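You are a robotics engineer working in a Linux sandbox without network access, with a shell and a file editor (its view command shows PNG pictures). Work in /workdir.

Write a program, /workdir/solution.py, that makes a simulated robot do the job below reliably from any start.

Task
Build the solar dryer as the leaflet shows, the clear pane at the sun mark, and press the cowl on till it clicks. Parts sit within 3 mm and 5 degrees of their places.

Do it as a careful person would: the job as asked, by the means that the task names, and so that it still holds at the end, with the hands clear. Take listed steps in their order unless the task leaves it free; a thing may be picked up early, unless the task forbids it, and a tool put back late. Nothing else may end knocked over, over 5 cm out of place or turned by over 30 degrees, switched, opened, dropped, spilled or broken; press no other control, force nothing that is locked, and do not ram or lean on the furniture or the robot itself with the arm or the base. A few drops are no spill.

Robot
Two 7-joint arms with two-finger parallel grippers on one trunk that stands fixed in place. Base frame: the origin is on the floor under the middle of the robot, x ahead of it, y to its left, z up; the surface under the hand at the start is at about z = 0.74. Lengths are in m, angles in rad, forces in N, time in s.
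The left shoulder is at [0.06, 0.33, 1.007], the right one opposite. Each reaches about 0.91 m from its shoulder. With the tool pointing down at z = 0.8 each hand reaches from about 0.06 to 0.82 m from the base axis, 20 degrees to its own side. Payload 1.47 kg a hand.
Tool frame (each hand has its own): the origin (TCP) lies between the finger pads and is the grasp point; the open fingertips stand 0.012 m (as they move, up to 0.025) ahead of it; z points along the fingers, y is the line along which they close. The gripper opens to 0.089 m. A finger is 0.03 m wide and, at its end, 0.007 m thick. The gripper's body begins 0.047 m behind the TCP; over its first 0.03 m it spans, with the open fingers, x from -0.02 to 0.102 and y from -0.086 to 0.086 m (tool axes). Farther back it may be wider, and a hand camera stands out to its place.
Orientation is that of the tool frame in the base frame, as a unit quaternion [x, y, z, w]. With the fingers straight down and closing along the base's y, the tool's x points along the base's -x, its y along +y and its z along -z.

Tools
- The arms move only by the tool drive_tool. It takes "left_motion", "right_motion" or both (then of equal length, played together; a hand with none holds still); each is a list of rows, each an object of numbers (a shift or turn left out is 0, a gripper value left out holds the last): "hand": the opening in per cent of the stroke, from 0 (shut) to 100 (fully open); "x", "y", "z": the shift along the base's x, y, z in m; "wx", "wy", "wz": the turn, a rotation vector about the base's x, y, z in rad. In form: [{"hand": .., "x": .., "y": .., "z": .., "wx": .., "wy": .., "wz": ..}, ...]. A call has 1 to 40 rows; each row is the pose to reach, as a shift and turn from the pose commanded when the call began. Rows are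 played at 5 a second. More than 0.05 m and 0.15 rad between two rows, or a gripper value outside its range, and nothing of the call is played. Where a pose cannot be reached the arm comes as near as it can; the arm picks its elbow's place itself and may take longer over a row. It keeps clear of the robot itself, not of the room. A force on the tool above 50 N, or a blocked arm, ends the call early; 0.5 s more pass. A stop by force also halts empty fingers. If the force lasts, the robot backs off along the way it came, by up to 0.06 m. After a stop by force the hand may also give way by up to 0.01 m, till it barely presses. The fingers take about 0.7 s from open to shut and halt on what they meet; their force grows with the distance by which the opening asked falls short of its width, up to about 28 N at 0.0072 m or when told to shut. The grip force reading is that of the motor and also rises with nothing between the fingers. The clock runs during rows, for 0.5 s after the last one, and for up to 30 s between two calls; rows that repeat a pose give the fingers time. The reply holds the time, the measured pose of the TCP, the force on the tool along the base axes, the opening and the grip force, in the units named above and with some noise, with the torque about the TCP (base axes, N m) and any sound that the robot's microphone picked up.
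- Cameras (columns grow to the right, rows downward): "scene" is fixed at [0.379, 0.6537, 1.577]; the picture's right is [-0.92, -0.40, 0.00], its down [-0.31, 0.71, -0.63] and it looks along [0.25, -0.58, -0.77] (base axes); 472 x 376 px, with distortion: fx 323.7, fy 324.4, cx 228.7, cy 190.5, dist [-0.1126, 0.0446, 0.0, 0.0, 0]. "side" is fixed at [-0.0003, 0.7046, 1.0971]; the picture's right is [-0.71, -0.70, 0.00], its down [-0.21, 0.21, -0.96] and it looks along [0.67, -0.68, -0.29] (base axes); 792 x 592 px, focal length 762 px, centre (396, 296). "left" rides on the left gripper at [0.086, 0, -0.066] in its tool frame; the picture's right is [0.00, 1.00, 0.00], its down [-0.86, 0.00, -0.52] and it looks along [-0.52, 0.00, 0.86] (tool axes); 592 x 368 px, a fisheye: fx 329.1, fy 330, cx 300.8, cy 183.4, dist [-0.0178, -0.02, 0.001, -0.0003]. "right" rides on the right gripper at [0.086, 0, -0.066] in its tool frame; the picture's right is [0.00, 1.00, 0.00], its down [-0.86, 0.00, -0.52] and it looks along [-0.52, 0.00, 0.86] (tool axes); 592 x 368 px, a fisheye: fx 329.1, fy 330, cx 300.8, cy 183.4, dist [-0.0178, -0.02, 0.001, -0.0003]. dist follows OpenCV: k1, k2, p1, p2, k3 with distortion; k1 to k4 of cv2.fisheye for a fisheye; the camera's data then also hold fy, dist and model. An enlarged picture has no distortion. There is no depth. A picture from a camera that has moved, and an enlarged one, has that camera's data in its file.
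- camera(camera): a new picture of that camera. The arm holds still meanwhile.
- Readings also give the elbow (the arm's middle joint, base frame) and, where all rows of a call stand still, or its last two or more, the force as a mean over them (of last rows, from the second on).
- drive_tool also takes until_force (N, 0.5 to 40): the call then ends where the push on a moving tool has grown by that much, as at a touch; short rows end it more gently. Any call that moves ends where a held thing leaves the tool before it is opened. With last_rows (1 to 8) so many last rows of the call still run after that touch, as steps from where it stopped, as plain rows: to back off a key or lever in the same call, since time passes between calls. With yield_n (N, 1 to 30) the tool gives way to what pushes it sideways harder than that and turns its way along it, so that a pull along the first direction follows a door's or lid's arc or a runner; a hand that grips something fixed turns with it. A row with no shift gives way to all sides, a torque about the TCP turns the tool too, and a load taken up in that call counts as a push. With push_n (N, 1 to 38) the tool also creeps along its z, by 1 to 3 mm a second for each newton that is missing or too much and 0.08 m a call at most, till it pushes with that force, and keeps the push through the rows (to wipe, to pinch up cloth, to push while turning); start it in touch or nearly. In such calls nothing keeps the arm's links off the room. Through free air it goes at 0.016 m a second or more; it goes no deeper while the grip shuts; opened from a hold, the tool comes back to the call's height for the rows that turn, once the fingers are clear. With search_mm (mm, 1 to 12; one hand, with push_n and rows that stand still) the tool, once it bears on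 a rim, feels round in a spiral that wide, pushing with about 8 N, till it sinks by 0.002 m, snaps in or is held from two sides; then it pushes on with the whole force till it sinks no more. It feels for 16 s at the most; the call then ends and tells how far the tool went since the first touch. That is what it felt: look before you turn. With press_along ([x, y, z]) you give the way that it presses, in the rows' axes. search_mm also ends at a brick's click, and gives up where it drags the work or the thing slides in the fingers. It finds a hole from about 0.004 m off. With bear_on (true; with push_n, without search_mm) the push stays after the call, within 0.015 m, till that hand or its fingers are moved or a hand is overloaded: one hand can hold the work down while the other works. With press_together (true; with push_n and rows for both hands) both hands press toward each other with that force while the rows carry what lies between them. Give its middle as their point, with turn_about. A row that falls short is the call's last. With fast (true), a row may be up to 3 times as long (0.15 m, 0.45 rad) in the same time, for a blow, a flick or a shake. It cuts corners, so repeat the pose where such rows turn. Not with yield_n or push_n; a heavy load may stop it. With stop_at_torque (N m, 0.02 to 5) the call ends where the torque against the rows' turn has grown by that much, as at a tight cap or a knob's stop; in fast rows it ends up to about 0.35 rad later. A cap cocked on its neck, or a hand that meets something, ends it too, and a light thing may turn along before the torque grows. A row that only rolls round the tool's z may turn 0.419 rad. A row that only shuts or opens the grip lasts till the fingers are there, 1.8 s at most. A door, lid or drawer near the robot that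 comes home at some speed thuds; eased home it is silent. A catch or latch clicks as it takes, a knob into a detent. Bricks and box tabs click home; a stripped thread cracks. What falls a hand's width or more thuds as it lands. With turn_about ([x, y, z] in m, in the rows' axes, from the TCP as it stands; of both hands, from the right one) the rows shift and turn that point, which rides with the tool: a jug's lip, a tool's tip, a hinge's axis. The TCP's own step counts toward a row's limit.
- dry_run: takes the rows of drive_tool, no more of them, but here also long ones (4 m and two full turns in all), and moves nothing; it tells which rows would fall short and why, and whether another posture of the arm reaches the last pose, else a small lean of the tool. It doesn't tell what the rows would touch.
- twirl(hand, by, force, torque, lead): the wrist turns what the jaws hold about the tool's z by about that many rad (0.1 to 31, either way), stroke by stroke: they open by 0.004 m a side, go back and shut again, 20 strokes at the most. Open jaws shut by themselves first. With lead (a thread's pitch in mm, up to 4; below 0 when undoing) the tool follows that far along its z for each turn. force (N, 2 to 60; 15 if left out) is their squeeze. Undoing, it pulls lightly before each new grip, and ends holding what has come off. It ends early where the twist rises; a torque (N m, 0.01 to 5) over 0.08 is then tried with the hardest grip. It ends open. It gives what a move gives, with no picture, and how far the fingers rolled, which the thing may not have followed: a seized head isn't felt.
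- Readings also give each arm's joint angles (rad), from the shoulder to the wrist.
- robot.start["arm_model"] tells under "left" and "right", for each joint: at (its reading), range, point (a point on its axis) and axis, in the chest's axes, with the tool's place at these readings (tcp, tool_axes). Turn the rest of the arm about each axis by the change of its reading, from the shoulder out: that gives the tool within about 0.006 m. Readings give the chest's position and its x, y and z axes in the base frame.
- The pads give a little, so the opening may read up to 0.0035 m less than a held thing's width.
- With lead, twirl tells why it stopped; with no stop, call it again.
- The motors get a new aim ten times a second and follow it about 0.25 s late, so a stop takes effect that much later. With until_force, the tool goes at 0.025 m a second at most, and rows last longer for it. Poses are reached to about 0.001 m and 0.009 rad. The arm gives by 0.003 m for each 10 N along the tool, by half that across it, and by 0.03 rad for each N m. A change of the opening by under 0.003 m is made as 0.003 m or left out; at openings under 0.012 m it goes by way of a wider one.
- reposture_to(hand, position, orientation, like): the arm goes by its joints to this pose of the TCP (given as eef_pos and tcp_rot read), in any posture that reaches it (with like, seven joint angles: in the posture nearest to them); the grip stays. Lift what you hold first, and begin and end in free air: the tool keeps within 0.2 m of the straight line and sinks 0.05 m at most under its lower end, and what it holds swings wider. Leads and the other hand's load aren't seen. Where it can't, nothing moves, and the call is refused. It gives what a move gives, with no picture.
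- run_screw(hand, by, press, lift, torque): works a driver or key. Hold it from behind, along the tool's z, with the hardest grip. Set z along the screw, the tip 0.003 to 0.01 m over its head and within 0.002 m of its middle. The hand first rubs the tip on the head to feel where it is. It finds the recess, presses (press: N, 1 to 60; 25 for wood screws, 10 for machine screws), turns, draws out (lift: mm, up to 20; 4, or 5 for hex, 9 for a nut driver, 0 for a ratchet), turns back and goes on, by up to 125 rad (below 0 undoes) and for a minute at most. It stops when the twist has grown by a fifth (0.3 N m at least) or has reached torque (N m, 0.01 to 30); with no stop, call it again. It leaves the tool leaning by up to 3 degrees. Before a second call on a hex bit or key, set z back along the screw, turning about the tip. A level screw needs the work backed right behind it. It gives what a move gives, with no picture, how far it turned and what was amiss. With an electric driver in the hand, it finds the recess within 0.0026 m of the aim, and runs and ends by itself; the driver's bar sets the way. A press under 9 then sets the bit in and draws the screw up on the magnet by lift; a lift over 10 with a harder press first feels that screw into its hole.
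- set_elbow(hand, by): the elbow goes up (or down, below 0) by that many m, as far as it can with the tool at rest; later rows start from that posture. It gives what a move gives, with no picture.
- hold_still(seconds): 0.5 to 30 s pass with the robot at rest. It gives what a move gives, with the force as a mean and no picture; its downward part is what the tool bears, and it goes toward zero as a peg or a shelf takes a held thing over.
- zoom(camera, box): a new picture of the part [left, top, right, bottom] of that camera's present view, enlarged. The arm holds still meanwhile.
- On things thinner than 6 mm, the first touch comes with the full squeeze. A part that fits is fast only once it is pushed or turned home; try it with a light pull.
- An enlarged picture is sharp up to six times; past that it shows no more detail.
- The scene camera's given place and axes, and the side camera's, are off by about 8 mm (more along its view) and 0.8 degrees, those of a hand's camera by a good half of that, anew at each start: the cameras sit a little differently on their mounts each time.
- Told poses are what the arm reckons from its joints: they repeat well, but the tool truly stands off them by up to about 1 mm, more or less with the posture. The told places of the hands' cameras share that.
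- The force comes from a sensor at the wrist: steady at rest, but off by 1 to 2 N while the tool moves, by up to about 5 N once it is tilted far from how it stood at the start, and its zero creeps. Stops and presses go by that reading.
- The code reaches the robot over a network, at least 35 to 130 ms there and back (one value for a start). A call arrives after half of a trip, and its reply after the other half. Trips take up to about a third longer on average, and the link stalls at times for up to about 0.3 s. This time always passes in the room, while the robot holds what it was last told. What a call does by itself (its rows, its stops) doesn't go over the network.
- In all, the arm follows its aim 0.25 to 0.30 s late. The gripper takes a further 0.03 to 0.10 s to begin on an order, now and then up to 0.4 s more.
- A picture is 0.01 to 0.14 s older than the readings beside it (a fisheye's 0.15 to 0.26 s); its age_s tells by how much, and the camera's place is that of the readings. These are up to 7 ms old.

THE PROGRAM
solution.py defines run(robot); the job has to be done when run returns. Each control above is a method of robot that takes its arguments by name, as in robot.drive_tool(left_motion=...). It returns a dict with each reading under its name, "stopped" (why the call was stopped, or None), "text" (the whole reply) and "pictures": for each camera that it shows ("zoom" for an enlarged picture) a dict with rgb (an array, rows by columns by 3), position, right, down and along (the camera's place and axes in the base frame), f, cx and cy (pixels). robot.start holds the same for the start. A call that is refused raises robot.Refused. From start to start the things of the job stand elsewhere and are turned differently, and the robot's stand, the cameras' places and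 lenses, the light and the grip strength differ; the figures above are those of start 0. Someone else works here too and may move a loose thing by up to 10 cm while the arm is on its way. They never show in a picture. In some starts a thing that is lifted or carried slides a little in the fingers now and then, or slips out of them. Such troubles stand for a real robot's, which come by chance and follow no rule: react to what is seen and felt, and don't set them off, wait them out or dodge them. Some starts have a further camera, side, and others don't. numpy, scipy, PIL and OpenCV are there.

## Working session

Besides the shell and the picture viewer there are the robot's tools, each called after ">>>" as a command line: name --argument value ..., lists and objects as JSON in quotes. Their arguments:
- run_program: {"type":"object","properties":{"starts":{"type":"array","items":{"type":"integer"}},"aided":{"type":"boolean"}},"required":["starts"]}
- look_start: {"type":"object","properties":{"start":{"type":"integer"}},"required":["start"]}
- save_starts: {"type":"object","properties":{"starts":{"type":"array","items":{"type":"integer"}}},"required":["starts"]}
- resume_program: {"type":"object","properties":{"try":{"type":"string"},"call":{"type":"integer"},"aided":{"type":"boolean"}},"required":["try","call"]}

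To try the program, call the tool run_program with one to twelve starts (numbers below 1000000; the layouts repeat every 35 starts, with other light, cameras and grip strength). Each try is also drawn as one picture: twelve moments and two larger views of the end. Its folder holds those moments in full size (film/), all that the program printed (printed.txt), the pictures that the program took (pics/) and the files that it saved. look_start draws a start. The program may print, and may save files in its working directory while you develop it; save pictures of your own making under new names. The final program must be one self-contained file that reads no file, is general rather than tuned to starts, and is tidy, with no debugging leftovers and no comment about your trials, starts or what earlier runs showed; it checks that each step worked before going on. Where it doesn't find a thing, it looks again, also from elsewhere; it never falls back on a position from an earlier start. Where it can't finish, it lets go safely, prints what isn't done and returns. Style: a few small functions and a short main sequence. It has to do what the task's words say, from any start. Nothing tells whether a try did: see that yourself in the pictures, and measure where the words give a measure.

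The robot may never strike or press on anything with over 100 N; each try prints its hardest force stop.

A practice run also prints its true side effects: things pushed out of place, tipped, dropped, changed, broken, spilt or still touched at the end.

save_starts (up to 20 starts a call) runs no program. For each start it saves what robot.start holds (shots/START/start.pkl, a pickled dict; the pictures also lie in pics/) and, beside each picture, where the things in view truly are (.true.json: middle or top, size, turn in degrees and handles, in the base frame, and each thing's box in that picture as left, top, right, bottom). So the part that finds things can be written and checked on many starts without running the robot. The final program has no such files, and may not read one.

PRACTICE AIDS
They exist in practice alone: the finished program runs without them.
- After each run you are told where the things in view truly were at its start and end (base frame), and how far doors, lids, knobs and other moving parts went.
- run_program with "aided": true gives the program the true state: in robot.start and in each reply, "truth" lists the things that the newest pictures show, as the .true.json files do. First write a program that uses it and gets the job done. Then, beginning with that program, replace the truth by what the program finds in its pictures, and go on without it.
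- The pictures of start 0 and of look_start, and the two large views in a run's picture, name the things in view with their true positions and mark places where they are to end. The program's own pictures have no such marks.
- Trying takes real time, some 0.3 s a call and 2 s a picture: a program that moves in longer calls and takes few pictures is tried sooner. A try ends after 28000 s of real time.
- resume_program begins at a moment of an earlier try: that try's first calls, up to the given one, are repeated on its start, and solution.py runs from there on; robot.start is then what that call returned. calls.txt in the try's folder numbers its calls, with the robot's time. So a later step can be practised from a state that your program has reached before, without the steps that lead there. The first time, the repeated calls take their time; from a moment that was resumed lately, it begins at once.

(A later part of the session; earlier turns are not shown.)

```bash
cd /workdir && cat src/8_steps.py
```

```text
# ---------------------------------------------------------------- taking and carrying

def find_again(bench, thing):
    """Searches the whole table for a thing that is not where it was."""
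    views, root, last = survey(bench), thing.root, thing.root.pose
    if root.shape in (BASE, RACK, STAND):
        if spot_nearby(bench, views, root) < 0.15:
            root.pose = last
            raise Trouble(f"the {root.shape.name} was not found")
        if thing is root or distance(last, root.pose) > 0.005 or angle(last, root.pose) > 3:
            return
    thing.attach(None)
    if not find_loose(bench, views, thing):
        raise Trouble(f"the {thing.shape.name} was not found")
    if thing.origin and distance(thing.origin.pose, thing.pose) < 0.008:
        thing.attach(thing.origin.carrier)


def doubt(thing, what):
    """The trouble to raise when a part may not lie as was thought. A loose one is then searched for anew."""
    if not thing.carrier and thing.shape is not BASE:
        thing.forget()
    return Trouble(f"the {thing.shape.name} {what}")


def approach(bench, things, seat):
    """Brings a hand over one of the things and looks at it. Returns the plan, with no seat if that is too far."""
    plan = choose(bench, things, seat) or choose(bench, things, None)
    for _ in range(6):
        if plan is None:
            raise doubt(things[0], "is out of reach")
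        arm, thing, pick = plan.arm, plan.thing, plan.thing.pose @ plan.grip.pose
        park(bench, bench.other(arm))
        fly(bench, arm, lifted(arm, backed(pick, 0.06), max(0.98, pick[2, 3] + 0.13)))
        there = sight(bench, arm, thing)
        if not there:
            find_again(bench, thing)
        plan = choose(bench, [thing], seat) or choose(bench, things, seat) or choose(bench, [thing], None)
        if there and plan and plan.arm is arm and plan.thing is thing:
            if distance(pick, thing.pose @ plan.grip.pose) < 0.03 and angle(pick, thing.pose @ plan.grip.pose) < 20:
                return plan
    raise doubt(things[0], "could not be made out")


def holds(arm, grip):
    return abs(arm.width - grip.width + 0.0007) < min(0.003, grip.width / 2)


def check_held(thing):
    """The opening tells whether the thing is still there, and whether it has tipped between the pads."""
    before, thing.width = thing.width, thing.carrier.width
    if not holds(thing.carrier, thing.grip):
        raise Trouble(f"the {thing.shape.name} slipped out")
    if thing.width > before + 0.0003:
        raise Trouble(f"the {thing.shape.name} hangs askew")


def note_held(plan):
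    thing = plan.thing
    thing.carrier, thing.local, thing.grip, thing.width = plan.arm, inv(plan.grip.pose), plan.grip, plan.arm.width


def open_and_rise(arm, width):
    arm.move(width=width, rest=2)
    arm.move(backed(arm.aim, 0.04), step=0.01)
    arm.move(lifted(arm, arm.aim, arm.aim[2, 3] + 0.07))


def let_go(thing, carrier=None):
    arm = thing.carrier
    thing.attach(carrier)
    open_and_rise(arm, thing.grip.width + 0.012)


def close_on(bench, plan):
    """Comes down on the thing, with a last look from close by, and grips it. Returns the load on the empty hand."""
    arm, thing, grip = plan.arm, plan.thing, plan.grip
    seen = thing.pose @ grip.pose
    arm.move(lifted(arm, backed(seen, 0.06), arm.aim[2, 3]), width=grip.opening)
    arm.move(backed(seen, 0.06), step=0.03, rest=2)
    unloaded, there = arm.load, inspect(bench, arm, thing, 0.2)
    pick = thing.pose @ grip.pose
    if not there or angle(seen, pick) > 15:
        thing.pose = seen @ inv(grip.pose) if not there else thing.pose
        raise Trouble(f"the {thing.shape.name} has moved")
    if arm.move(pick, step=0.005, force=7) or distance(arm.pose, pick) < 0.002:
        if thing.shape is BASE:
            arm.move(raised(arm.aim, -0.007), step=0.001, force=4)
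            arm.move(raised(arm.aim, fingertip(grip.width) - fingertip(grip.opening) + 0.0005))
        arm.move(width=0, rest=4)
    if not holds(arm, grip):
        open_and_rise(arm, grip.opening)
        raise doubt(thing, "was not gripped")
    if thing.stands or thing.carrier and not thing.origin:
        thing.origin = Seat("place", thing.shape, thing.carrier, thing.local, 16 if thing.carrier else 0)
    note_held(plan)
    return unloaded


def draw_out(arm, thing, unloaded):
    """Lifts the held part out of its slot. It is set upright first, or the holder would jam on it and come along."""
    waist = thing.pose @ flat(z=0.008)
    for lean in (0, 2, -2, 0):
        upright = flat(*waist[:3, 3], yaw_of(waist)) @ pose(w=(np.radians(lean), 0, 0)) @ flat(z=-0.008)
        arm.move(upright @ inv(thing.local), step=0.003)
        arm.move(raised(arm.aim, 0.021), step=0.003, rest=3)
        if arm.load - unloaded < 2.4:
            return
        arm.move(raised(arm.aim, -0.021), step=0.003)
    let_go(thing, thing.origin.carrier)
    raise Trouble(f"the {thing.shape.name} is stuck")


def take(bench, plan):
    """Grips the thing and lifts it clear of the table, of its slot, or of a seat that it did not sit right in."""
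    arm, thing, seat, holder = plan.arm, plan.thing, plan.seat, plan.thing.carrier
    unloaded, pick = close_on(bench, plan), arm.aim
    if holder and holder.shape in (RACK, STAND):
        draw_out(arm, thing, unloaded)
    elif seat and seat.carrier and distance(thing.pose, seat.pose) < (0.09 if thing.shape is SIEVE else 0.01):
        for offset in seat.way[::-1]:
            arm.move(shifted(pick, seat.pose[:3, :3] @ offset), step=0.005)
    else:
        arm.move(backed(pick, 0.02), step=0.005)
    check_held(thing)


def hand_over(bench, thing, seat):
    """Passes the held thing to the other hand, unless a look at it shows that it lies otherwise than was thought."""
    plan = choose_meeting(bench, thing, seat)
    giver, taker, grip = thing.carrier, plan.arm, plan.grip
    park(bench, taker)
    giver.move(lifted(giver, giver.aim, apply(plan.place, thing.shape.middle)[2]), step=0.03)
    check_held(thing)
    if not (giver.swing(plan.place @ inv(thing.local)) and taker.swing(plan.place @ grip.pose @ flat(z=-0.09))):
        raise Trouble("the hands did not meet")
    check_held(thing)
    if fit_any_way([bench.look(arm, thing.corners) for arm in bench.arms], thing, bench.things, [thing.pose]) < 0.25:
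        raise Trouble(f"the {thing.shape.name} was not seen in the hand")
    if angle(plan.place, thing.pose) > 15:
        return
    pick = thing.pose @ grip.pose
    taker.move(pick @ flat(z=-0.05), width=grip.opening, rest=2)
    if taker.move(pick, step=0.005, force=7):
        taker.move(width=0, rest=4)
    taken, leaving = holds(taker, grip), (taker, grip.opening)
    if taken:
        leaving = giver, thing.grip.opening
        note_held(plan)
    leaving[0].move(width=leaving[1], rest=3)
    leaving[0].move(leaving[0].aim @ flat(z=-0.09), step=0.015)
    park(bench, leaving[0])
    check_held(thing)
    thing.carrier.swing(tool(thing.carrier.pose[:3, 3] + UP * 0.05, 0, 15))


def carry(bench, thing, goal):
    """Takes the held thing to the pose `goal`, and comes down on it by feel."""
    arm, goal = thing.carrier, goal @ inv(thing.local)
    for T in carrying_way(bench, arm, thing, goal):
        there = distance(T, arm.aim) < 0.001 and angle(T, arm.aim) < 1 or arm.move(T, step=0.03)
        check_held(thing)
        if not there:
            arm.move(lifted(arm, arm.aim, 1.12), step=0.03)
            if not arm.swing(lifted(arm, goal, 1.12)):
                raise Trouble(f"the {thing.shape.name} was not carried through")
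            break
    arm.lag = np.zeros(3)
    if arm.aim[2, 3] > goal[2, 3] + 0.06:
        arm.move(raised(goal, 0.05), step=0.025)
        check_held(thing)
    if not arm.move(goal, step=0.005, force=6):
        check_held(thing)
        arm.move(raised(arm.aim, 0.015))


def set_down(bench, plan):
    """Puts the held thing on the table, or back into the slot that it came from."""
    arm, thing, seat = plan.arm, plan.thing, plan.seat
    carry(bench, thing, seat.stations(plan.turn)[0])
    if not seat.depth:
        arm.move(raised(arm.aim, -0.04), step=0.002, force=4)
    elif not lower_in(plan, seat.pose @ plan.turn, probes(12, 0.001)):
        raise Trouble(f"the {thing.shape.name} did not go into its slot")
    check_held(thing)
    let_go(thing, seat.carrier)
    thing.pose = seat.pose @ plan.turn


def move_to(bench, thing, seat):
    """Moves a thing to another place. Returns whether a hand could do that."""
    plan = choose(bench, [thing], seat) and approach(bench, [thing], seat)
    if not (plan and plan.seat):
        return False
    take(bench, plan)
    set_down(bench, plan)
    return True


def on_table(shape, T):
    return Seat("table", shape, None, T)


def free_places(bench, thing, near, turns=(0,), keep_off=()):
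    """Places on the table with room for the thing and for a hand, the nearest first."""
    grid = np.array(list(itertools.product(np.arange(0.3, 0.72, 0.025), np.arange(-0.66, 0.62, 0.025))))
    for xy in grid[np.argsort(np.linalg.norm(grid - near, axis=1))]:
        probes = [Thing(thing.shape, flat(*xy, TABLE, yaw_of(thing.pose) + turn)) for turn in turns]
        poses = [probe.pose for probe in probes if bench.table[bench.atlas.cells(probe.corners)].all()
                 and min([bench.gap(probe, [thing]), *[probe.gap(other) for other in keep_off]]) > 0.03]
        if poses:
            yield poses


def shift_aside(bench, thing, keep_off):
    places = itertools.islice(free_places(bench, thing, thing.pose[:2, 3], (0, 45, -45, 90), keep_off), 12)
    if not any(move_to(bench, thing, on_table(thing.shape, T)) for poses in places for T in poses):
        raise Trouble(f"there is no room for the {thing.shape.name}")


def bring_nearer(bench, thing, seat):
    """Sets a thing down where, and turned as, it can be taken to its seat in one go. Returns whether it did."""
    places = free_places(bench, thing, (0.55, 0.33 * np.sign(thing.pose[1, 3])), range(0, 360, 45))
    for poses in itertools.islice(places, 0, 60 if thing.stands and thing.shape is not THERMOMETER else 0, 3):
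        for T in sorted(poses, key=lambda T: angle(T, seat.pose)):
            if choose(bench, [Thing(thing.shape, T)], seat, [thing]) and move_to(bench, thing, on_table(thing.shape, T)):
                return True
    return False


def fetch(bench, things, seat):
    """Gets one of the things into a hand, gripped so that it can go to the seat. Returns the plan for that."""
    plan = approach(bench, things, seat)
    thing = plan.thing
    if not plan.seat and bring_nearer(bench, thing, seat):
        plan = approach(bench, [thing], seat)
    seat.part = thing
    take(bench, plan)
    for _ in range(6):
        if plan and plan.seat:
            return plan
        hand_over(bench, thing, seat)
        plan = choose(bench, [thing], seat)
    raise Trouble(f"the {thing.shape.name} could not be gripped the right way")


# ---------------------------------------------------------------- the base

SITE = Shape("site", [box(110, 90, (0, 190)), box(70, (-195, -90), (45, 190))])
ROOM = {SIEVE: (0.015, 0.7), STONE: (0.02, 0.6), ROOF: (0.015, 2), PIPE: (0.045, 1), COWL: (0.04, 1),
        THERMOMETER: (0.04, 6)}


def track(start, end):
    """The room that the base needs to be slid from start to end and turned there."""
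    there = shifted(start, end[:3, 3] - start[:3, 3])
    legs = [(start, there), [between(there, end, part) for part in np.linspace(0, 1, 9)]]
    return Thing(Shape("track", [np.vstack([apply(inv(end) @ T, BASE.corners) for T in leg]) / MM for leg in legs]), end)


def clearing_cost(things):
    return sum(ROOM.get(thing.shape, (0, np.inf))[1] for thing in things)


def choose_site(bench):
    """Where the base can stand with its sun mark to the robot and within both arms' reach.

    Returns that place, the track to it, and the things that are in the way."""
    base, options = bench.base, []
    play = {thing: min(0.01, base.gap(thing) - 0.002) for thing in bench.things if thing is not base}
    poses = [flat(x, y, TABLE, yaw) for x in np.arange(0.4, 0.611, 0.015) for y in np.arange(-0.18, 0.121, 0.015)
             for yaw in (-90, -100, -80)]
    for T in [base.pose, *poses]:
        cost = ((T[0, 3] - 0.5) / 0.09) ** 2 + ((T[1, 3] + 0.01) / 0.12) ** 2 + (wrapped(yaw_of(T) + 90) / 22) ** 2
        options.append((cost - 0.7 * (T is base.pose), Thing(SITE, T)))
    best, least = None, np.inf
    for cost, site in sorted(options, key=lambda each: each[0]):
        if cost >= least:
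            break
        near = [thing for thing in play if site.gap(thing) < ROOM.get(thing.shape, [0.025])[0]]
        if cost + clearing_cost(near) < least and bench.gap(site, bench.things) > 0.01:
            way = track(base.pose, site.pose)
            near += [thing for thing in play if thing not in near and way.gap(thing) < play[thing]]
            on_top = bench.table[bench.atlas.cells(apply(site.pose, BASE.corners))].all()
            if cost + clearing_cost(near) < least and on_top and bench.gap(way, bench.things) > 0:
                best, least = (site, way, near), cost + clearing_cost(near)
    if best is None:
        raise Trouble("there is no room for the base")
    return best


def slide_base(bench, site):
    """Slides the base over the table to the site and turns it there, holding it by the stone's frame."""
    base, plan = bench.base, approach(bench, [bench.base], on_table(BASE, site))
    if not plan.seat:
        raise Trouble("the base is out of reach")
    close_on(bench, plan)
    arm, start = plan.arm, base.pose
    for T in (start, shifted(start, site[:3, 3] - start[:3, 3]), site):
        if not (arm.move(raised(T @ inv(base.local), 0.002), step=0.01, force=15) and holds(arm, plan.grip)):
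            break
    arm.move(raised(arm.aim, -0.006), step=0.001, force=4)
    let_go(base)
    base.pose = level(base.pose)
    if not sight(bench, arm, base):
        find_again(bench, base)


def set_up_base(bench):
    """Turns the base's sun mark to the robot, so that the sieves can be slid in."""
    for _ in range(8):
        site, way, in_the_way = choose_site(bench)
        if in_the_way:
            shift_aside(bench, in_the_way[0], [site, way])
        elif distance(site.pose, bench.base.pose) > 0.008 or angle(site.pose, bench.base.pose) > 4:
            slide_base(bench, site.pose)
        else:
            return
    raise Trouble("the base could not be set up")


# ---------------------------------------------------------------- fitting parts

def leaflet(bench):
    """The seats of all parts, in the leaflet's order."""
    base, roof = bench.base, bench.all(ROOF)[0]

    def at(x, y, z, yaw=0):
        return flat(x * MM, y * MM, z * MM, yaw)

    posts = [Seat("post", POST, base, at(x, y, 8, 90 * k), 14) for k, (x, y) in enumerate(CORNERS)]
    front_left, front_right, back_right, back_left = posts
    slide = [np.array([0, -0.154, 0.005]), UP * 0.005]
    pipe = Seat("pipe", PIPE, roof, at(0, 0, 6), 20)
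    return [Seat("stone", STONE, base, at(0, 0, 22.3), 4), back_right, back_left, front_right, front_left,
            Seat("right runner wall", WALL, base, at(85, 0, 22, 90), 140, [front_right, back_right]),
            Seat("left runner wall", WALL, base, at(-85, 0, 22, -90), 140, [front_left, back_left]),
            Seat("black panel", PANEL, base, at(0, 65, 22), 140, [back_left, back_right]),
            Seat("lower sieve", SIEVE, base, at(0, 0, 22 + RUNNERS[0]), 0, posts, slide),
            Seat("upper sieve", SIEVE, base, at(0, 0, 22 + RUNNERS[1]), 0, posts, slide),
            Seat("clear pane", PANE, base, at(0, -65, 22), 140, [front_left, front_right]),
            Seat("roof", ROOF, base, at(0, 0, 162), 12, posts), pipe,
            Seat("cowl", COWL, roof, at(0, 0, 66.5), 9.5, [pipe]),
            Seat("thermometer", THERMOMETER, roof, at(*DIAL_HOLE, -21.5), 27.5)]


def guided(seat):
    """The seat's pose, moved and turned as the tops of its guides stand."""
    if not seat.guides:
        return seat.pose
    top = UP * (0.154 if seat.guides[0].shape is POST else PIPE.height)
    due, real = (np.array([apply(each.pose, top)[:2] @ [1, 1j] for each in things])
                 for things in (seat.guides, [guide.part for guide in seat.guides]))
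    shift = real.mean() - due.mean()
    turn = np.angle(np.vdot(due - due.mean(), real - real.mean()) + 1e-12, deg=True)
    return shifted(seat.pose @ flat(yaw=turn), (shift.real, shift.imag, 0))


def look_at_dryer(bench, arm, thing):
    """Pictures from both hands, brought into line on the dryer, which is placed as this arm sees it."""
    base, points = bench.base, np.vstack([bench.base.corners, thing.corners])
    views = [bench.look(each, points) for each in (arm, bench.other(arm))]
    base.pose = level(base.pose)
    if fit(views, base, bench.things, (4, 4, 0, 0, 0, 2), riders=True) < 0.3:
        return None
    for view in views:
        before = base.pose
        if fit([view], base, bench.things, (2, 2, 2, 0.4, 0.4, 0.4), riders=True) < 0.45:
            base.pose = before
        elif view.arm is not arm:
            view.told, base.pose = before @ inv(base.pose) @ view.told, before
    return views


def measure(bench, plan):
    """Measures the seat, and how the part lies in the hand."""
    arm, thing, seat = plan.arm, plan.thing, plan.seat
    arm.settle()
    check_held(thing)
    views = look_at_dryer(bench, arm, thing)
    if views is None:
        raise Trouble("the dryer is not where it was")
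    for part in [guide.part for guide in seat.guides] + [seat.carrier] * (seat.carrier is not bench.base):
        fit(views, part, bench.things, (1, 1, 0.3, 0.4, 0.4, 0.6))
    slid = [raised(thing.pose, -by) for by in (0, 0.008, 0.016, 0.024)]
    if likeliest(thing, slid, lambda: fit(views, thing, bench.things, (6, 1, 6, 1, 5, 1), about=arm.pose)) < 0.3:
        raise Trouble(f"the {thing.shape.name} was not seen in the hand")


def probes(count, pitch):
    """Small sideways shifts, winding outward."""
    return np.array([pitch * np.sqrt(k) * np.array([np.cos(2.4 * k), np.sin(2.4 * k), 0]) for k in range(count)])


def lower_in(plan, goal, shifts):
    """Feels the held part into the mouth of its seat and down to the bottom. Returns whether it got there."""
    arm, thing, depth = plan.arm, plan.thing, plan.seat.depth
    foot = thing.local[:3, 3]

    def at(height, shift):
        return shifted(goal, shift + UP * height) @ inv(thing.local)

    def height():
        return thing.pose[2, 3] - goal[2, 3]

    for shift in shifts:
        arm.steer(at(depth + 0.003, shift), foot, step=0.004, force=6)
        arm.follow(at(depth - 0.005, shift), step=0.001, force=4)
        if height() < depth - 0.003:
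            break
        arm.move(raised(arm.aim, 0.004))
    else:
        return False
    if height() > 0.006:
        arm.follow(at(0.004, shift), step=0.005, force=9)
    arm.follow(at(-0.004, shift), step=0.001, force=6)
    return height() < (0.004 if thing.shape is COWL else 0.002)


def slide_in(plan, goal, shifts):
    """Slides the held sieve in over its runners and sets it down. Returns whether it got there."""
    arm, thing = plan.arm, plan.thing
    outside, inside = plan.seat.way

    def at(offset):
        return goal @ inv(plan.turn) @ flat(*offset) @ plan.turn @ inv(thing.local)

    for shift in shifts * [1, 0, 0]:
        arm.steer(at(outside + shift), thing.local[:3, 3], step=0.004, force=6)
        if (arm.follow(at(outside + shift + [0, 0.036, 0]), step=0.002, force=4)
                and arm.follow(at(inside + shift), step=0.005, force=5)):
            arm.follow(at(shift - UP * 0.004), step=0.001, force=3)
            return abs(thing.pose[2, 3] - goal[2, 3]) < 0.004
        arm.follow(at(outside + shift), step=0.015)
    return False


def press_cowl(arm, cowl):
    """Presses on both flanks of the cowl's tip with the fingertips, ever harder, till it clicks."""
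    top, opening = apply(cowl.pose, UP * COWL.height), 0.014
    T = min((tool(top + UP * fingertip(opening), heading, 0) for heading in range(0, 360, 15)),
            key=lambda T: arm.strain(T) + angle(T, arm.pose) / 300)
    arm.move(raised(T, max(0.03, arm.aim[2, 3] - T[2, 3])), width=opening, rest=3)
    arm.steer(raised(T, 0.008), np.zeros(3), step=0.015)
    touched = not arm.follow(raised(T, -0.008), step=0.001, force=3)
    clicked = touched and any(arm.push(force) for force in (12, 20, 28, 38))
    arm.move(raised(arm.aim, 0.012), width=2 * opening, rest=2)
    arm.move(lifted(arm, arm.aim, arm.aim[2, 3] + 0.07), step=0.015)
    return clicked


def is_seated(bench, plan):
    """Whether both cameras show the part in its place."""
    thing, seat = plan.thing, plan.seat
    views = look_at_dryer(bench, plan.arm, thing)
    if views is None or fit(views, thing, bench.things, (3, 3, 3, 1.5, 1.5, 2)) < 0.3:
        return False
    turn_right_way(views, thing, bench.things)
    crooked = min(angle(seat.pose @ turn, thing.pose) for turn in seat.turns())
    off = (thing.pose - seat.pose)[:3, 3] * ([0.6, 0.6, 1] if seat.depth else 1)
    return np.linalg.norm(off) < 0.0025 and (crooked if thing.shape.ways else lean_of(thing.pose)) < 4


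def put_in(bench, plan):
    arm, thing, seat = plan.arm, plan.thing, plan.seat
    carry(bench, thing, seat.stations(plan.turn)[0])
    for T in lookouts(bench, plan)[:3]:
        with contextlib.suppress(Trouble):
            fly(bench, bench.other(arm), T)
            break
    for count in (1, 3, 7, 7):
        measure(bench, plan)
        if (slide_in if thing.shape is SIEVE else lower_in)(plan, guided(seat) @ plan.turn, probes(count, 0.0007)):
            return let_go(thing, seat.carrier)
        arm.move(seat.stations(plan.turn)[0] @ inv(thing.local), step=0.01)
    raise Trouble(f"the {seat.name} did not go in")


def candidates(bench, seat, seats):
    """The parts that may go to this seat. Of the last two of a kind, the other one has to reach the other seat."""
    free = [thing for thing in bench.all(seat.shape) if thing not in [each.part for each in seats]]
    later = [each for each in seats if each.shape is seat.shape and each is not seat and not each.part]
    if len(later) == 1:
        return [thing for thing, other in (free, free[::-1]) if choose(bench, [other], later[0])] or free
    return free


def mount(bench, seat, seats):
    """Fetches the part for a seat, puts it in and checks it."""
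    plan = fetch(bench, [seat.part] if seat.part else candidates(bench, seat, seats), seat)
    put_in(bench, plan)
    if seat.shape is COWL:
        seat.done = any(press_cowl(plan.arm, plan.thing) for _ in range(2))
    else:
        seat.done = is_seated(bench, plan)
    park(bench, bench.other(plan.arm))
    if not seat.done:
        raise Trouble(f"the {seat.name} does not sit right")


# ---------------------------------------------------------------- the job

def put_away(bench, thing):
    """Sets a held thing down where it came from or on a free place. Returns whether it did."""
    places = itertools.islice(free_places(bench, thing, thing.middle[:2]), 8)
    for seat in [thing.origin] * bool(thing.origin) + [on_table(thing.shape, T) for T, in places]:
        with contextlib.suppress(Trouble):
            plan = holds(thing.carrier, thing.grip) and choose(bench, [thing], seat)
            if plan:
                set_down(bench, plan)
                return True
    return False


def free_hands(bench):
    """Puts away what a hand holds, and takes both hands out of the way."""
    for thing in [thing for thing in bench.things if thing.carrier in bench.arms]:
        arm = thing.carrier
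        with contextlib.suppress(Trouble):
            park(bench, bench.other(arm))
        arm.settle()
        if not put_away(bench, thing):
            arm.move(raised(arm.aim, -0.5 * holds(arm, thing.grip)), step=0.005, force=5)
            let_go(thing)
            thing.forget()
    for arm in bench.arms:
        with contextlib.suppress(Trouble):
            park(bench, arm)


def look_for_base(bench):
    base = bench.base
    arm = bench.nearest_arm(base)
    over = flat(*base.pose[:3, 3], arm.heading_to(base.pose[:3, 3])) @ tool((-0.16, 0, 0.36), 0, 38)
    fly(bench, arm, over)
    if not sight(bench, arm, base):
        find_again(bench, base)


def insist(bench, step, *arguments):
    """Does a step; if that goes wrong, frees the hands, looks again and starts the step anew."""
    for tries_left in range(5, -1, -1):
        try:
            for thing in bench.things:
                if thing.lost:
                    find_again(bench, thing)
            return step(bench, *arguments)
        except Trouble as trouble:
            if not tries_left:
                raise
            print(f"Trying again: {trouble}.")
            free_hands(bench)
            with contextlib.suppress(Trouble):
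                look_for_base(bench)


def run(robot):
    bench, seats = Bench(robot), []
    try:
        get_bearings(bench)
        seats = leaflet(bench)
        insist(bench, set_up_base)
        for seat in seats:
            insist(bench, mount, seat, seats)
        print("The solar dryer is built.")
    except Trouble as trouble:
        print(f"Stopped: {trouble}. Not done: {', '.join(seat.name for seat in seats if not seat.done) or 'all'}.")
    free_hands(bench)
```

```bash
cd /workdir && cat dev/debug.py dev/off.py dev/build.sh dev/ed.py dev/l.sh
```

```text
# ================================================================ development only
import pickle as _pk, re as _re, traceback as _tb
np.set_printoptions(precision=2, suppress=True, linewidth=200)
_S = SimpleNamespace(n=0, t=0.0, truth=None, bench=None, hook=None, rec=None)
def show(T): return ' '.join(f'{v:.1f}' for v in np.r_[T[:3, 3] * 1000, np.degrees(Rotation.from_matrix(T[:3, :3]).as_euler('xyz'))])
_LOG = []
import builtins as _bi
def log(*a): _LOG.append(' '.join(str(x) for x in (f'[{_S.n} {_S.t:.0f}s]', *a)))
def print(*a): log('!!', *a); _bi.print(f'[{_S.n}]', *a, flush=True)
class Recorder:
    def __init__(s, robot):
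        s.robot, s.start, s.Refused = robot, robot.start, robot.Refused
        s.items = []; s.dump(('start', {}, robot.start))
    def dump(s, item):
        name, kw, r = item
        if isinstance(r, dict) and name != 'start' and r.get('pictures'):
            r = dict(r, pictures={k: {a: b for a, b in p.items() if a != 'rgb'} for k, p in r['pictures'].items()})
        s.items.append((name, kw, r))
    def __getattr__(s, name):
        def call(**kw):
            _S.n += 1
            try: r = getattr(s.robot, name)(**kw)
            except s.Refused as e:
                s.dump((name, kw, str(e))); log('REFUSED', name, str(e)[:150]); raise
            s.dump((name, kw, r)); _S.t = r.get('t', _S.t); _S.truth = r.get('truth')
            if r.get('stopped'): 'changed by as much' in r['stopped'] or log('  stopped:', str(r['stopped'])[:150])
            for l in r['text'].split('\n'):
                if not _re.match(r'(t|left_|right_|chest|left joints|right joints|stopped in row)', l) and name not in ('camera', 'zoom'): log('  TEXT', l[:170])
            for k in r:
                if 'sound' in k and r[k]: log('  SOUND', r[k])
            return r
        return call
def _wrap(name, before=None, after=None):
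    f = globals()[name]
    def g(*a, **k):
        c = before(*a, **k) if before else None
        r = f(*a, **k)
        if after: after(r, c, *a, **k)
        return r
    globals()[name] = g
def _fit_after(r, c, views, thing, scene, spread, about=None, riders=False):
    A = c if about is None else about
    _S.fits[-1].update(score=r, result=thing.pose)
    if spread != ROUGHLY and len(views) < 6 and _S.n > 42 and not _S.quiet: log(f'    fit#{len(_S.fits) - 1}', thing.shape.name, '+' * riders, ''.join(v.arm.side[0] for v in views), f'{r:.2f} d=', show(inv(A) @ thing.pose @ inv(c) @ A))
_S.fits = []; _S.quiet = False; _S.pics = 0
_pic = Arm.picture
def _picture(self, *a, **k):
    v = _pic(self, *a, **k); _S.pics += 1; v.n = _S.pics; return v
Arm.picture = _picture
def _fit_before(views, thing, scene, spread, about=None, riders=False):
    ts = list(scene) + [thing] * (thing not in scene)
    _S.fits.append(dict(n=_S.n, views=[dict(n=v.n, side=v.arm.side, eye=v.eye, lens={k: x for k, x in v.lens.items() if k != 'rgb'}, hands=[(h.pose, h.shape.points[:, 1].max(), getattr(h, 'w', 0.089)) for h in v.hands]) for v in views],
        scene=[(t.shape.name, t.pose, ts.index(t.carrier) if t.carrier in ts else None) for t in ts], thing=ts.index(thing), spread=spread, about=about, riders=riders))
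    return thing.pose.copy()
_hand = Arm.hand
def _hand2(self, T=None, width=None):
    h = _hand(self, T, width); h.w = round(float(np.clip(self.width if width is None else width, 0, STROKE)), 3); return h
Arm.hand = _hand2
_wrap('fit', _fit_before, _fit_after)
_wrap('spot', lambda b, at, t, *a, **k: t.pose.copy(), lambda r, c, b, at, t, *a, **k: log('  spot', t.shape.name, f'{r:.2f}', show(t.pose), f'moved {distance(c, t.pose) * 1000:.0f}'))
def _lk(r, c, thing, poses, score):
    _S.quiet = False
    if len(_S.fits) > c[0]: log(f'    fit#{c[0]}.. best', thing.shape.name, f'{r:.2f} d=', show(inv(c[1]) @ thing.pose))
def _lk0(thing, poses, score): _S.quiet = True; return len(_S.fits), thing.pose.copy()
_wrap('likeliest', _lk0, _lk)
_wrap('calibrate', None, lambda r, c, b, arm: log('calibrate', arm.side, r, show(arm.eye_error), '| base', show(b.base.pose)))
def _plan(r, c, b, things, seat, *a):
    if not r: return log('  plan', seat and seat.name, None)
    p = r.thing.pose @ r.grip.pose; q = seat.stations(r.turn)[-1] @ r.grip.pose if seat else p
    log('  plan', seat and seat.name, r.arm.side, f'cost {r.cost:.2f} pick', (p[:3, 3] * 1000).round(), f'hd {yaw_of(p):.0f} tilt {180 - lean_of(p):.0f} put', (q[:3, 3] * 1000).round(), f'hd {yaw_of(q):.0f}')
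_wrap('choose', None, _plan)
_wrap('choose_site', None, lambda r, c, b: log('site', show(r[0].pose), [t.shape.name for t in r[2]]))
_wrap('mount', lambda b, seat, *a: log('MOUNT', seat.name))
_wrap('close_on', None, lambda r, c, b, p: log('  took, width', p.arm.width))
_wrap('draw_out', None, lambda r, c, arm, t, u: log(f'  drawn load {arm.load - u:.2f}'))
_wrap('lookouts', None, lambda r, c, *a: log('  lookout', len(r), r and show(r[0])))
def _in(r, c, p, goal, *a): log('  IN', p.seat.name, r, 'rel goal', show(inv(goal) @ p.thing.pose), 'F', p.arm.reading('contact_force'), 'calls', _S.n - c)
_wrap('lower_in', lambda *a: _S.n, _in); _wrap('slide_in', lambda *a: _S.n, _in)
_wrap('is_seated', None, lambda r, c, b, p: log('  SEATED', p.seat.name, r, show(inv(p.seat.pose @ p.turn) @ p.thing.pose)))
_wrap('press_cowl', None, lambda r, c, b, p: log('  PRESS', r))
_wrap('carrying_way', None, lambda r, c, b, arm, t, goal: log('  way', *[(T[:3, 3] * 1000).round().astype(int) for T in r]))
def _truth(t):
    c = [x for x in _S.truth or [] if t.shape.name.split()[-1] in x['name']]
    m = t.corners.mean(0)
    return min(([(np.array(x['centre']) * 1000).round(), 'tilt', x['tilt'], 'yaw', x['yaw']] for x in c), key=lambda x: np.linalg.norm(x[0] - m * 1000), default='?')
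_wrap('examine', lambda b, v, t: (len(_S.fits), t.middle), lambda r, c, b, v, t: log(f'  examine#{c[0]}', t.shape.name, f'{r:.2f} from', (c[1] * 1000).round(), 'to', (t.middle * 1000).round(), f'lean {lean_of(t.pose):.0f}'))
_wrap('find_loose', None, lambda r, c, b, v, t: log('  FOUND', t.shape.name, r, (t.corners.mean(0) * 1000).round(), f'lean {lean_of(t.pose):.0f} yaw {yaw_of(t.pose):.0f} truth', *_truth(t)))
_wrap('choose_meeting', None, lambda r, c, b, t, s: log('  meet', r.arm.side, 'seat', bool(r.seat), f'cost {r.cost:.2f}', show(r.place), 'grip', show(r.grip.pose)))
_wrap('hand_over', None, lambda r, c, b, t, s: log('  HANDED to', t.carrier.side, t.carrier.width))
_S.ground = None
def _stock(r, c, b, v): _S.ground = (b.table, b.heights)
_wrap('take_stock', None, _stock)
_run = run
def run(robot):
    rec = Recorder(robot)
    try: _run(rec)
    except Exception: print('EXC', _tb.format_exc()[-400:])
    with open('rec.pkl', 'wb') as f: _pk.dump(dict(calls=rec.items, fits=_S.fits, ground=_S.ground), f)
    log('END')
    with open('log.txt', 'w') as f: f.write('\n'.join(_LOG) + '\n')
import pickle,glob,sys,types
src=''.join(open(f).read()+'\n' for f in sorted(glob.glob('/workdir/src/[1-9]_*.py')))
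exec(compile(src,'sol','exec'),globals())
np.set_printoptions(precision=2,suppress=True,linewidth=200)
class FakeRobot:
    def __init__(s,start): s.start=start
def loadrun(f):
    d=pickle.load(open(f,'rb')); r=FakeRobot(d['start'])
    d['arms']={h:Arm(r,h) for h in('left','right')}
    d['S']=[View(p,d['arms'][h]) for h,p in d['survey']]
    d['C']=[View(p,d['arms'][h]) for h,p in d['cal']]
    return d
RUNS=sorted(glob.glob('/workdir/runs/*/data.pkl'))
def tile(ims,cols,out='/workdir/dev/m.png'):
    ims=[np.clip(i,0,255).astype(np.uint8) for i in ims]; ims=[np.dstack([i]*3) if i.ndim==2 else i[...,::-1] for i in ims]
    H=max(i.shape[0] for i in ims);W=max(i.shape[1] for i in ims)
    ims=[np.pad(i,((0,H-i.shape[0]),(0,W-i.shape[1]),(0,0))) for i in ims]
    while len(ims)%cols: ims.append(ims[0]*0)
    cv2.imwrite(out,np.vstack([np.hstack(ims[i:i+cols]) for i in range(0,len(ims),cols)]))
def overlay(view, things, scene=(), scale=1):
    im=np.clip(view.image*(110/view.image.mean())**.7,0,255).astype(np.uint8)
    if scale!=1: im=cv2.resize(im,None,fx=scale,fy=scale,interpolation=cv2.INTER_CUBIC)
    eye=view.eye[:3,3]
    for t in things:
        P=apply(t.pose,t.shape.edges_from(apply(inv(t.pose),eye))[:,:3]); seen=np.ones(len(P),bool)
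        for o in {*scene,t,*view.hands}: seen&=~o.hides(P,eye,-0.0003 if o is t else 0.001)
        for u in (view.project(P[seen])+.5)*scale-.5:
            if abs(u).max()<5000: cv2.circle(im,tuple(int(x) for x in np.round(u*16)),12,(0,255,255),-1,cv2.LINE_AA,4)
    return im
def truths(d,name): return [t for t in d['truth'] if name in t['name']]
def tpose(t): return flat(*t['centre'][:2],t['foot_top_z'][0],t['yaw'])
def calib(arm, views, base):
    marks, start = BASE.corners, base.pose
    seen=[]
    for v in views:
        base.pose=start
        s1=fit([v],base,[base],(20,20,12,.5,.5,4))
        s2=fit([v],base,[base],(3,3,3,2,2,1))
        seen.append((v,v.project(base.corners),s2))
    def res(x):
        T=start@flat(x[6],x[7],0,x[8])
        return np.concatenate([(v.project(apply(T,marks),v.told@pose(x[:3],x[3:6]))-uv).ravel() for v,uv,s in seen]+[x[:6]/0.01])
    r=least_squares(res,np.zeros(9),loss='soft_l1',x_scale='jac'); x=r.x
    arm.eye_error=pose(x[:3],x[3:6]); base.pose=start@flat(x[6],x[7],0,x[8])
def show(T): return np.r_[T[:3,3]*1000,np.degrees(Rotation.from_matrix(T[:3,:3]).as_euler('xyz'))].round(2)
def parfit(views, make, params, T0, others=(), reaches=(14,10,6,4,3,3), free=(3,3,3,1,1,1)):
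    """make(**params)->Shape ; per-view pose + shared params"""
    names=list(params); x=np.r_[[params[k] for k in names],np.zeros(6*len(views))].astype(float); K=len(names)
    x0=x[:K].copy(); sig=np.tile(np.r_[np.array(free[:3])*MM,np.radians(free[3:])],len(views))
    T0=T0 if isinstance(T0,list) else [T0]*len(views)
    def Tv(x,i): y=x[K+6*i:K+6*i+6]; return T0[i]@pose(y[:3],y[3:])
    cache={}
    def sh(x):
        k=tuple(x[:K])
        if k not in cache: cache[k]=make(**dict(zip(names,x[:K])))
        return cache[k]
    def pts(x,i):
        T=Tv(x,i); e=sh(x).edges_from(apply(inv(T0[i]),views[i].eye[:3,3])); return apply(T,e[:,:3]),e[:,3:]@T[:3,:3].T
    for reach in reaches:
        M=[]
        for i,v in enumerate(views):
            P,D=pts(x,i); t=Thing(sh(x),Tv(x,i)); eye=v.eye[:3,3]; uv=v.project(P)
            seen=v.inside(uv)&~t.hides(P,eye,-.0003)
            for o in [*others,*v.hands]: seen&=~o.hides(P,eye,.001)
            al=v.project(P+1e-5*D)-uv; al/=np.linalg.norm(al,axis=1,keepdims=True); ac=al[:,::-1]*[-1,1]
            steps=np.arange(-2*reach-2,2*reach+3)[None,:,None]/2
            strip=np.mean([v.sample((uv+k*al)[:,None]+steps*ac[:,None]) for k in range(-3,4)],0)
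            c=np.linalg.norm(strip[:,4:]-strip[:,:-4],axis=2); off=(np.arange(1,c.shape[1]-1)-c.shape[1]//2)/2
            pk=np.where((c[:,1:-1]>=c[:,:-2])&(c[:,1:-1]>c[:,2:]),np.minimum(c[:,1:-1],40),0)
            b=np.argmax(pk/(1+(off/(reach/2))**2),1); r=np.arange(len(b))
            a_,b_,c_=c[r,b],c[r,b+1],c[r,b+2]; o=off[b]+np.clip((a_-c_)/(a_-2*b_+c_-1e-9),-1,1)/4
            M.append((uv+ac*o[:,None],ac,seen&(pk[r,b]>7)))
        def f(x): return np.concatenate([((v.project(pts(x,i)[0])-q)*n).sum(1)[ok] for i,(v,(q,n,ok)) in enumerate(zip(views,M))]+[x[K:]/sig,(x[:K]-x0)/8])
        r=least_squares(f,x,loss='cauchy',f_scale=max(.4,reach/6),x_scale='jac',max_nfev=15,diff_step=None); x=r.x
    print({k:round(float(v),2) for k,v in zip(names,x)},'med',np.median(abs(r.fun)).round(2),'inl',(abs(r.fun)<1).mean().round(2))
    for i in range(len(views)): print('   ',show(inv(T0[i])@Tv(x,i)))
    return [overlay(v,[Thing(sh(x),Tv(x,i))],others) for i,v in enumerate(views)]
def fixed_line(a,b,pitch=5):
    a,b=np.array(a,float),np.array(b,float); L=np.linalg.norm(b-a); n=10
    return np.hstack([a+(b-a)*((np.arange(n)[:,None]+.75)/(n+.5)),np.tile((b-a)/L,(n,1))])
import json
def loadpic(png,arm):
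    j=json.load(open(png[:-4]+'.json')); j['rgb']=cv2.imread(png)[...,::-1].copy(); return View(j,arm)
def shot(s):
    st=pickle.load(open(f'/workdir/shots/{s}/start.pkl','rb')); r=FakeRobot(st); TT={}
    for c in ['scene','side','left','right']:
        try:
            for x in json.load(open(f'/workdir/shots/{s}/pics/000_{c}.true.json'))['things']: TT[x['name'],tuple(x['centre'])]=x
        except FileNotFoundError: pass
    return {'truth':list(TT.values()),'arms':{h:Arm(r,h) for h in('left','right')},'start':st}
import os
if os.path.exists('/workdir/dev/m.png'): os.remove('/workdir/dev/m.png')
def truth_scene(d):
    S=[]
    for shape,n in((BASE,'dryer base'),(STONE,'heat stone'),(SIEVE,'drying sieve'),(ROOF,'dryer roof'),(PIPE,'chimney pipe'),(COWL,'chimney cowl'),(THERMOMETER,'stem thermo')):
        S+=[Thing(shape,tpose(t)) for t in truths(d,n)]
    P=sorted(truths(d,'post'),key=lambda t:t['centre'][0]); c=np.mean([t['centre'] for t in P],0)
    st=Thing(STAND,flat(c[0],c[1],TABLE,P[2]['yaw'])); S+=[st]+[Thing(s,l,st) for s,l in STAND_SLOTS]
    pn=truths(d,'clear')[0]; rk=Thing(RACK,flat(*pn['centre'][:2],TABLE,pn['yaw'])@flat(0,.026)); S+=[rk]+[Thing(s,l,rk) for s,l in RACK_SLOTS]
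    return S
def vtcp(v): return v.told@inv(v.arm.mount)
SH={v.name:v for v in list(globals().values()) if isinstance(v,Shape)}
def rundir(r):
    return r if '/' in str(r) else sorted(glob.glob(f'/workdir/runs/*{r}'))[-1]
import functools as _ft
@_ft.cache
def rec(r): return pickle.load(open(rundir(r)+'/rec.pkl','rb'))
def picfiles(r): return sorted([f for f in glob.glob(rundir(r)+'/pics/*.png') if '/000_' not in f],key=lambda f:int(f.split('/')[-1].split('_')[0]))
def getfit(r,k,after=False):
    f=rec(r)['fits'][k]; views=[]
    for v in f['views']:
        rgb=cv2.imread(picfiles(r)[v['n']-1])[...,::-1]
        V=View(dict(v['lens'],rgb=rgb),SimpleNamespace(eye_error=np.eye(4),side=v['side'])); V.told=v['eye']; V.n=v['n']
        V.hands=[Thing(hand_shape(w),T) for T,_,w in v['hands']]; views.append(V)
    ts=[Thing(SH[n],T.copy()) for n,T,c in f['scene']]
    for t,(n,T,c) in zip(ts,f['scene']):
        if c is not None: t.attach(ts[c])
    th=ts[f['thing']]
    if after: th.pose=f['result']
    return SimpleNamespace(views=views,thing=th,scene=ts,spread=f['spread'],about=f['about'],riders=f['riders'],score=f['score'],result=f['result'],n=f['n'])
def fitpics(r,k,scale=1,after=True,all=False):
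    f=getfit(r,k,after); T=f.scene if all else [t for t in f.scene if t is f.thing or f.riders and t.rides_on(f.thing)]
    return [overlay(v,T,f.scene,scale) for v in f.views]
def getbench(r,k):
    f=getfit(r,k); b=Bench(FakeRobot(rec(r)['calls'][0][2])); b.things=f.scene; b.atlas=Atlas([]); g=rec(r).get('ground')
    if g is None: g=Atlas(f.views).ground(f.scene)
    b.table,b.heights=g
    return b,f
def crop(view,thing,scene,half=70,scale=2,over=True):
    im=overlay(view,[thing] if over else [],scene,scale); c=view.project(thing.middle[None])[0]*scale
    return cv2.getRectSubPix(im,(2*half*scale,2*half*scale),tuple(float(x) for x in c))
def bestview(views,thing):
    return min(views,key=lambda v:np.linalg.norm(v.project(thing.middle[None])[0]-[296,150]))
#!/bin/bash
cd /workdir; cat src/[1-9]_*.py > solution.py
if [ "$1" != final ]; then cat dev/debug.py >> solution.py; [ -n "$1" ] && cat "$1" >> solution.py; fi
python -c "import ast;ast.parse(open('/workdir/solution.py').read())" && python -m pyflakes solution.py 2>/dev/null; wc -l solution.py
def edit(f,*pairs):
    f='/workdir/src/'+f if '/' not in f else f
    s=open(f).read()
    for a,b in zip(pairs[::2],pairs[1::2]):
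        assert s.count(a)==1,(f,s.count(a),a)
        s=s.replace(a,b)
    open(f,'w').write(s)
def between(f,a,b,new):
    f='/workdir/src/'+f if '/' not in f else f
    s=open(f).read(); assert s.count(a)==1,(a,s.count(a)); i=s.index(a); j=s.index(b,i+1) if b else len(s)
    open(f,'w').write(s[:i]+new+s[j:])
#!/bin/bash
# usage: l.sh run [from-call] [to-call] : compact log
d=$(ls -d /workdir/runs/*$1 | tail -1)
awk -v a=${2:-0} -v b=${3:-99999} '{n=substr($1,2)+0; if ($1 !~ /^\[/ || (n>=a && n<=b)) print}' $d/log.txt | cut -c1-150 | sed 's/  */ /g; s/-0\.0\b/0/g; s/ 0\.0\b/ 0/g'
```

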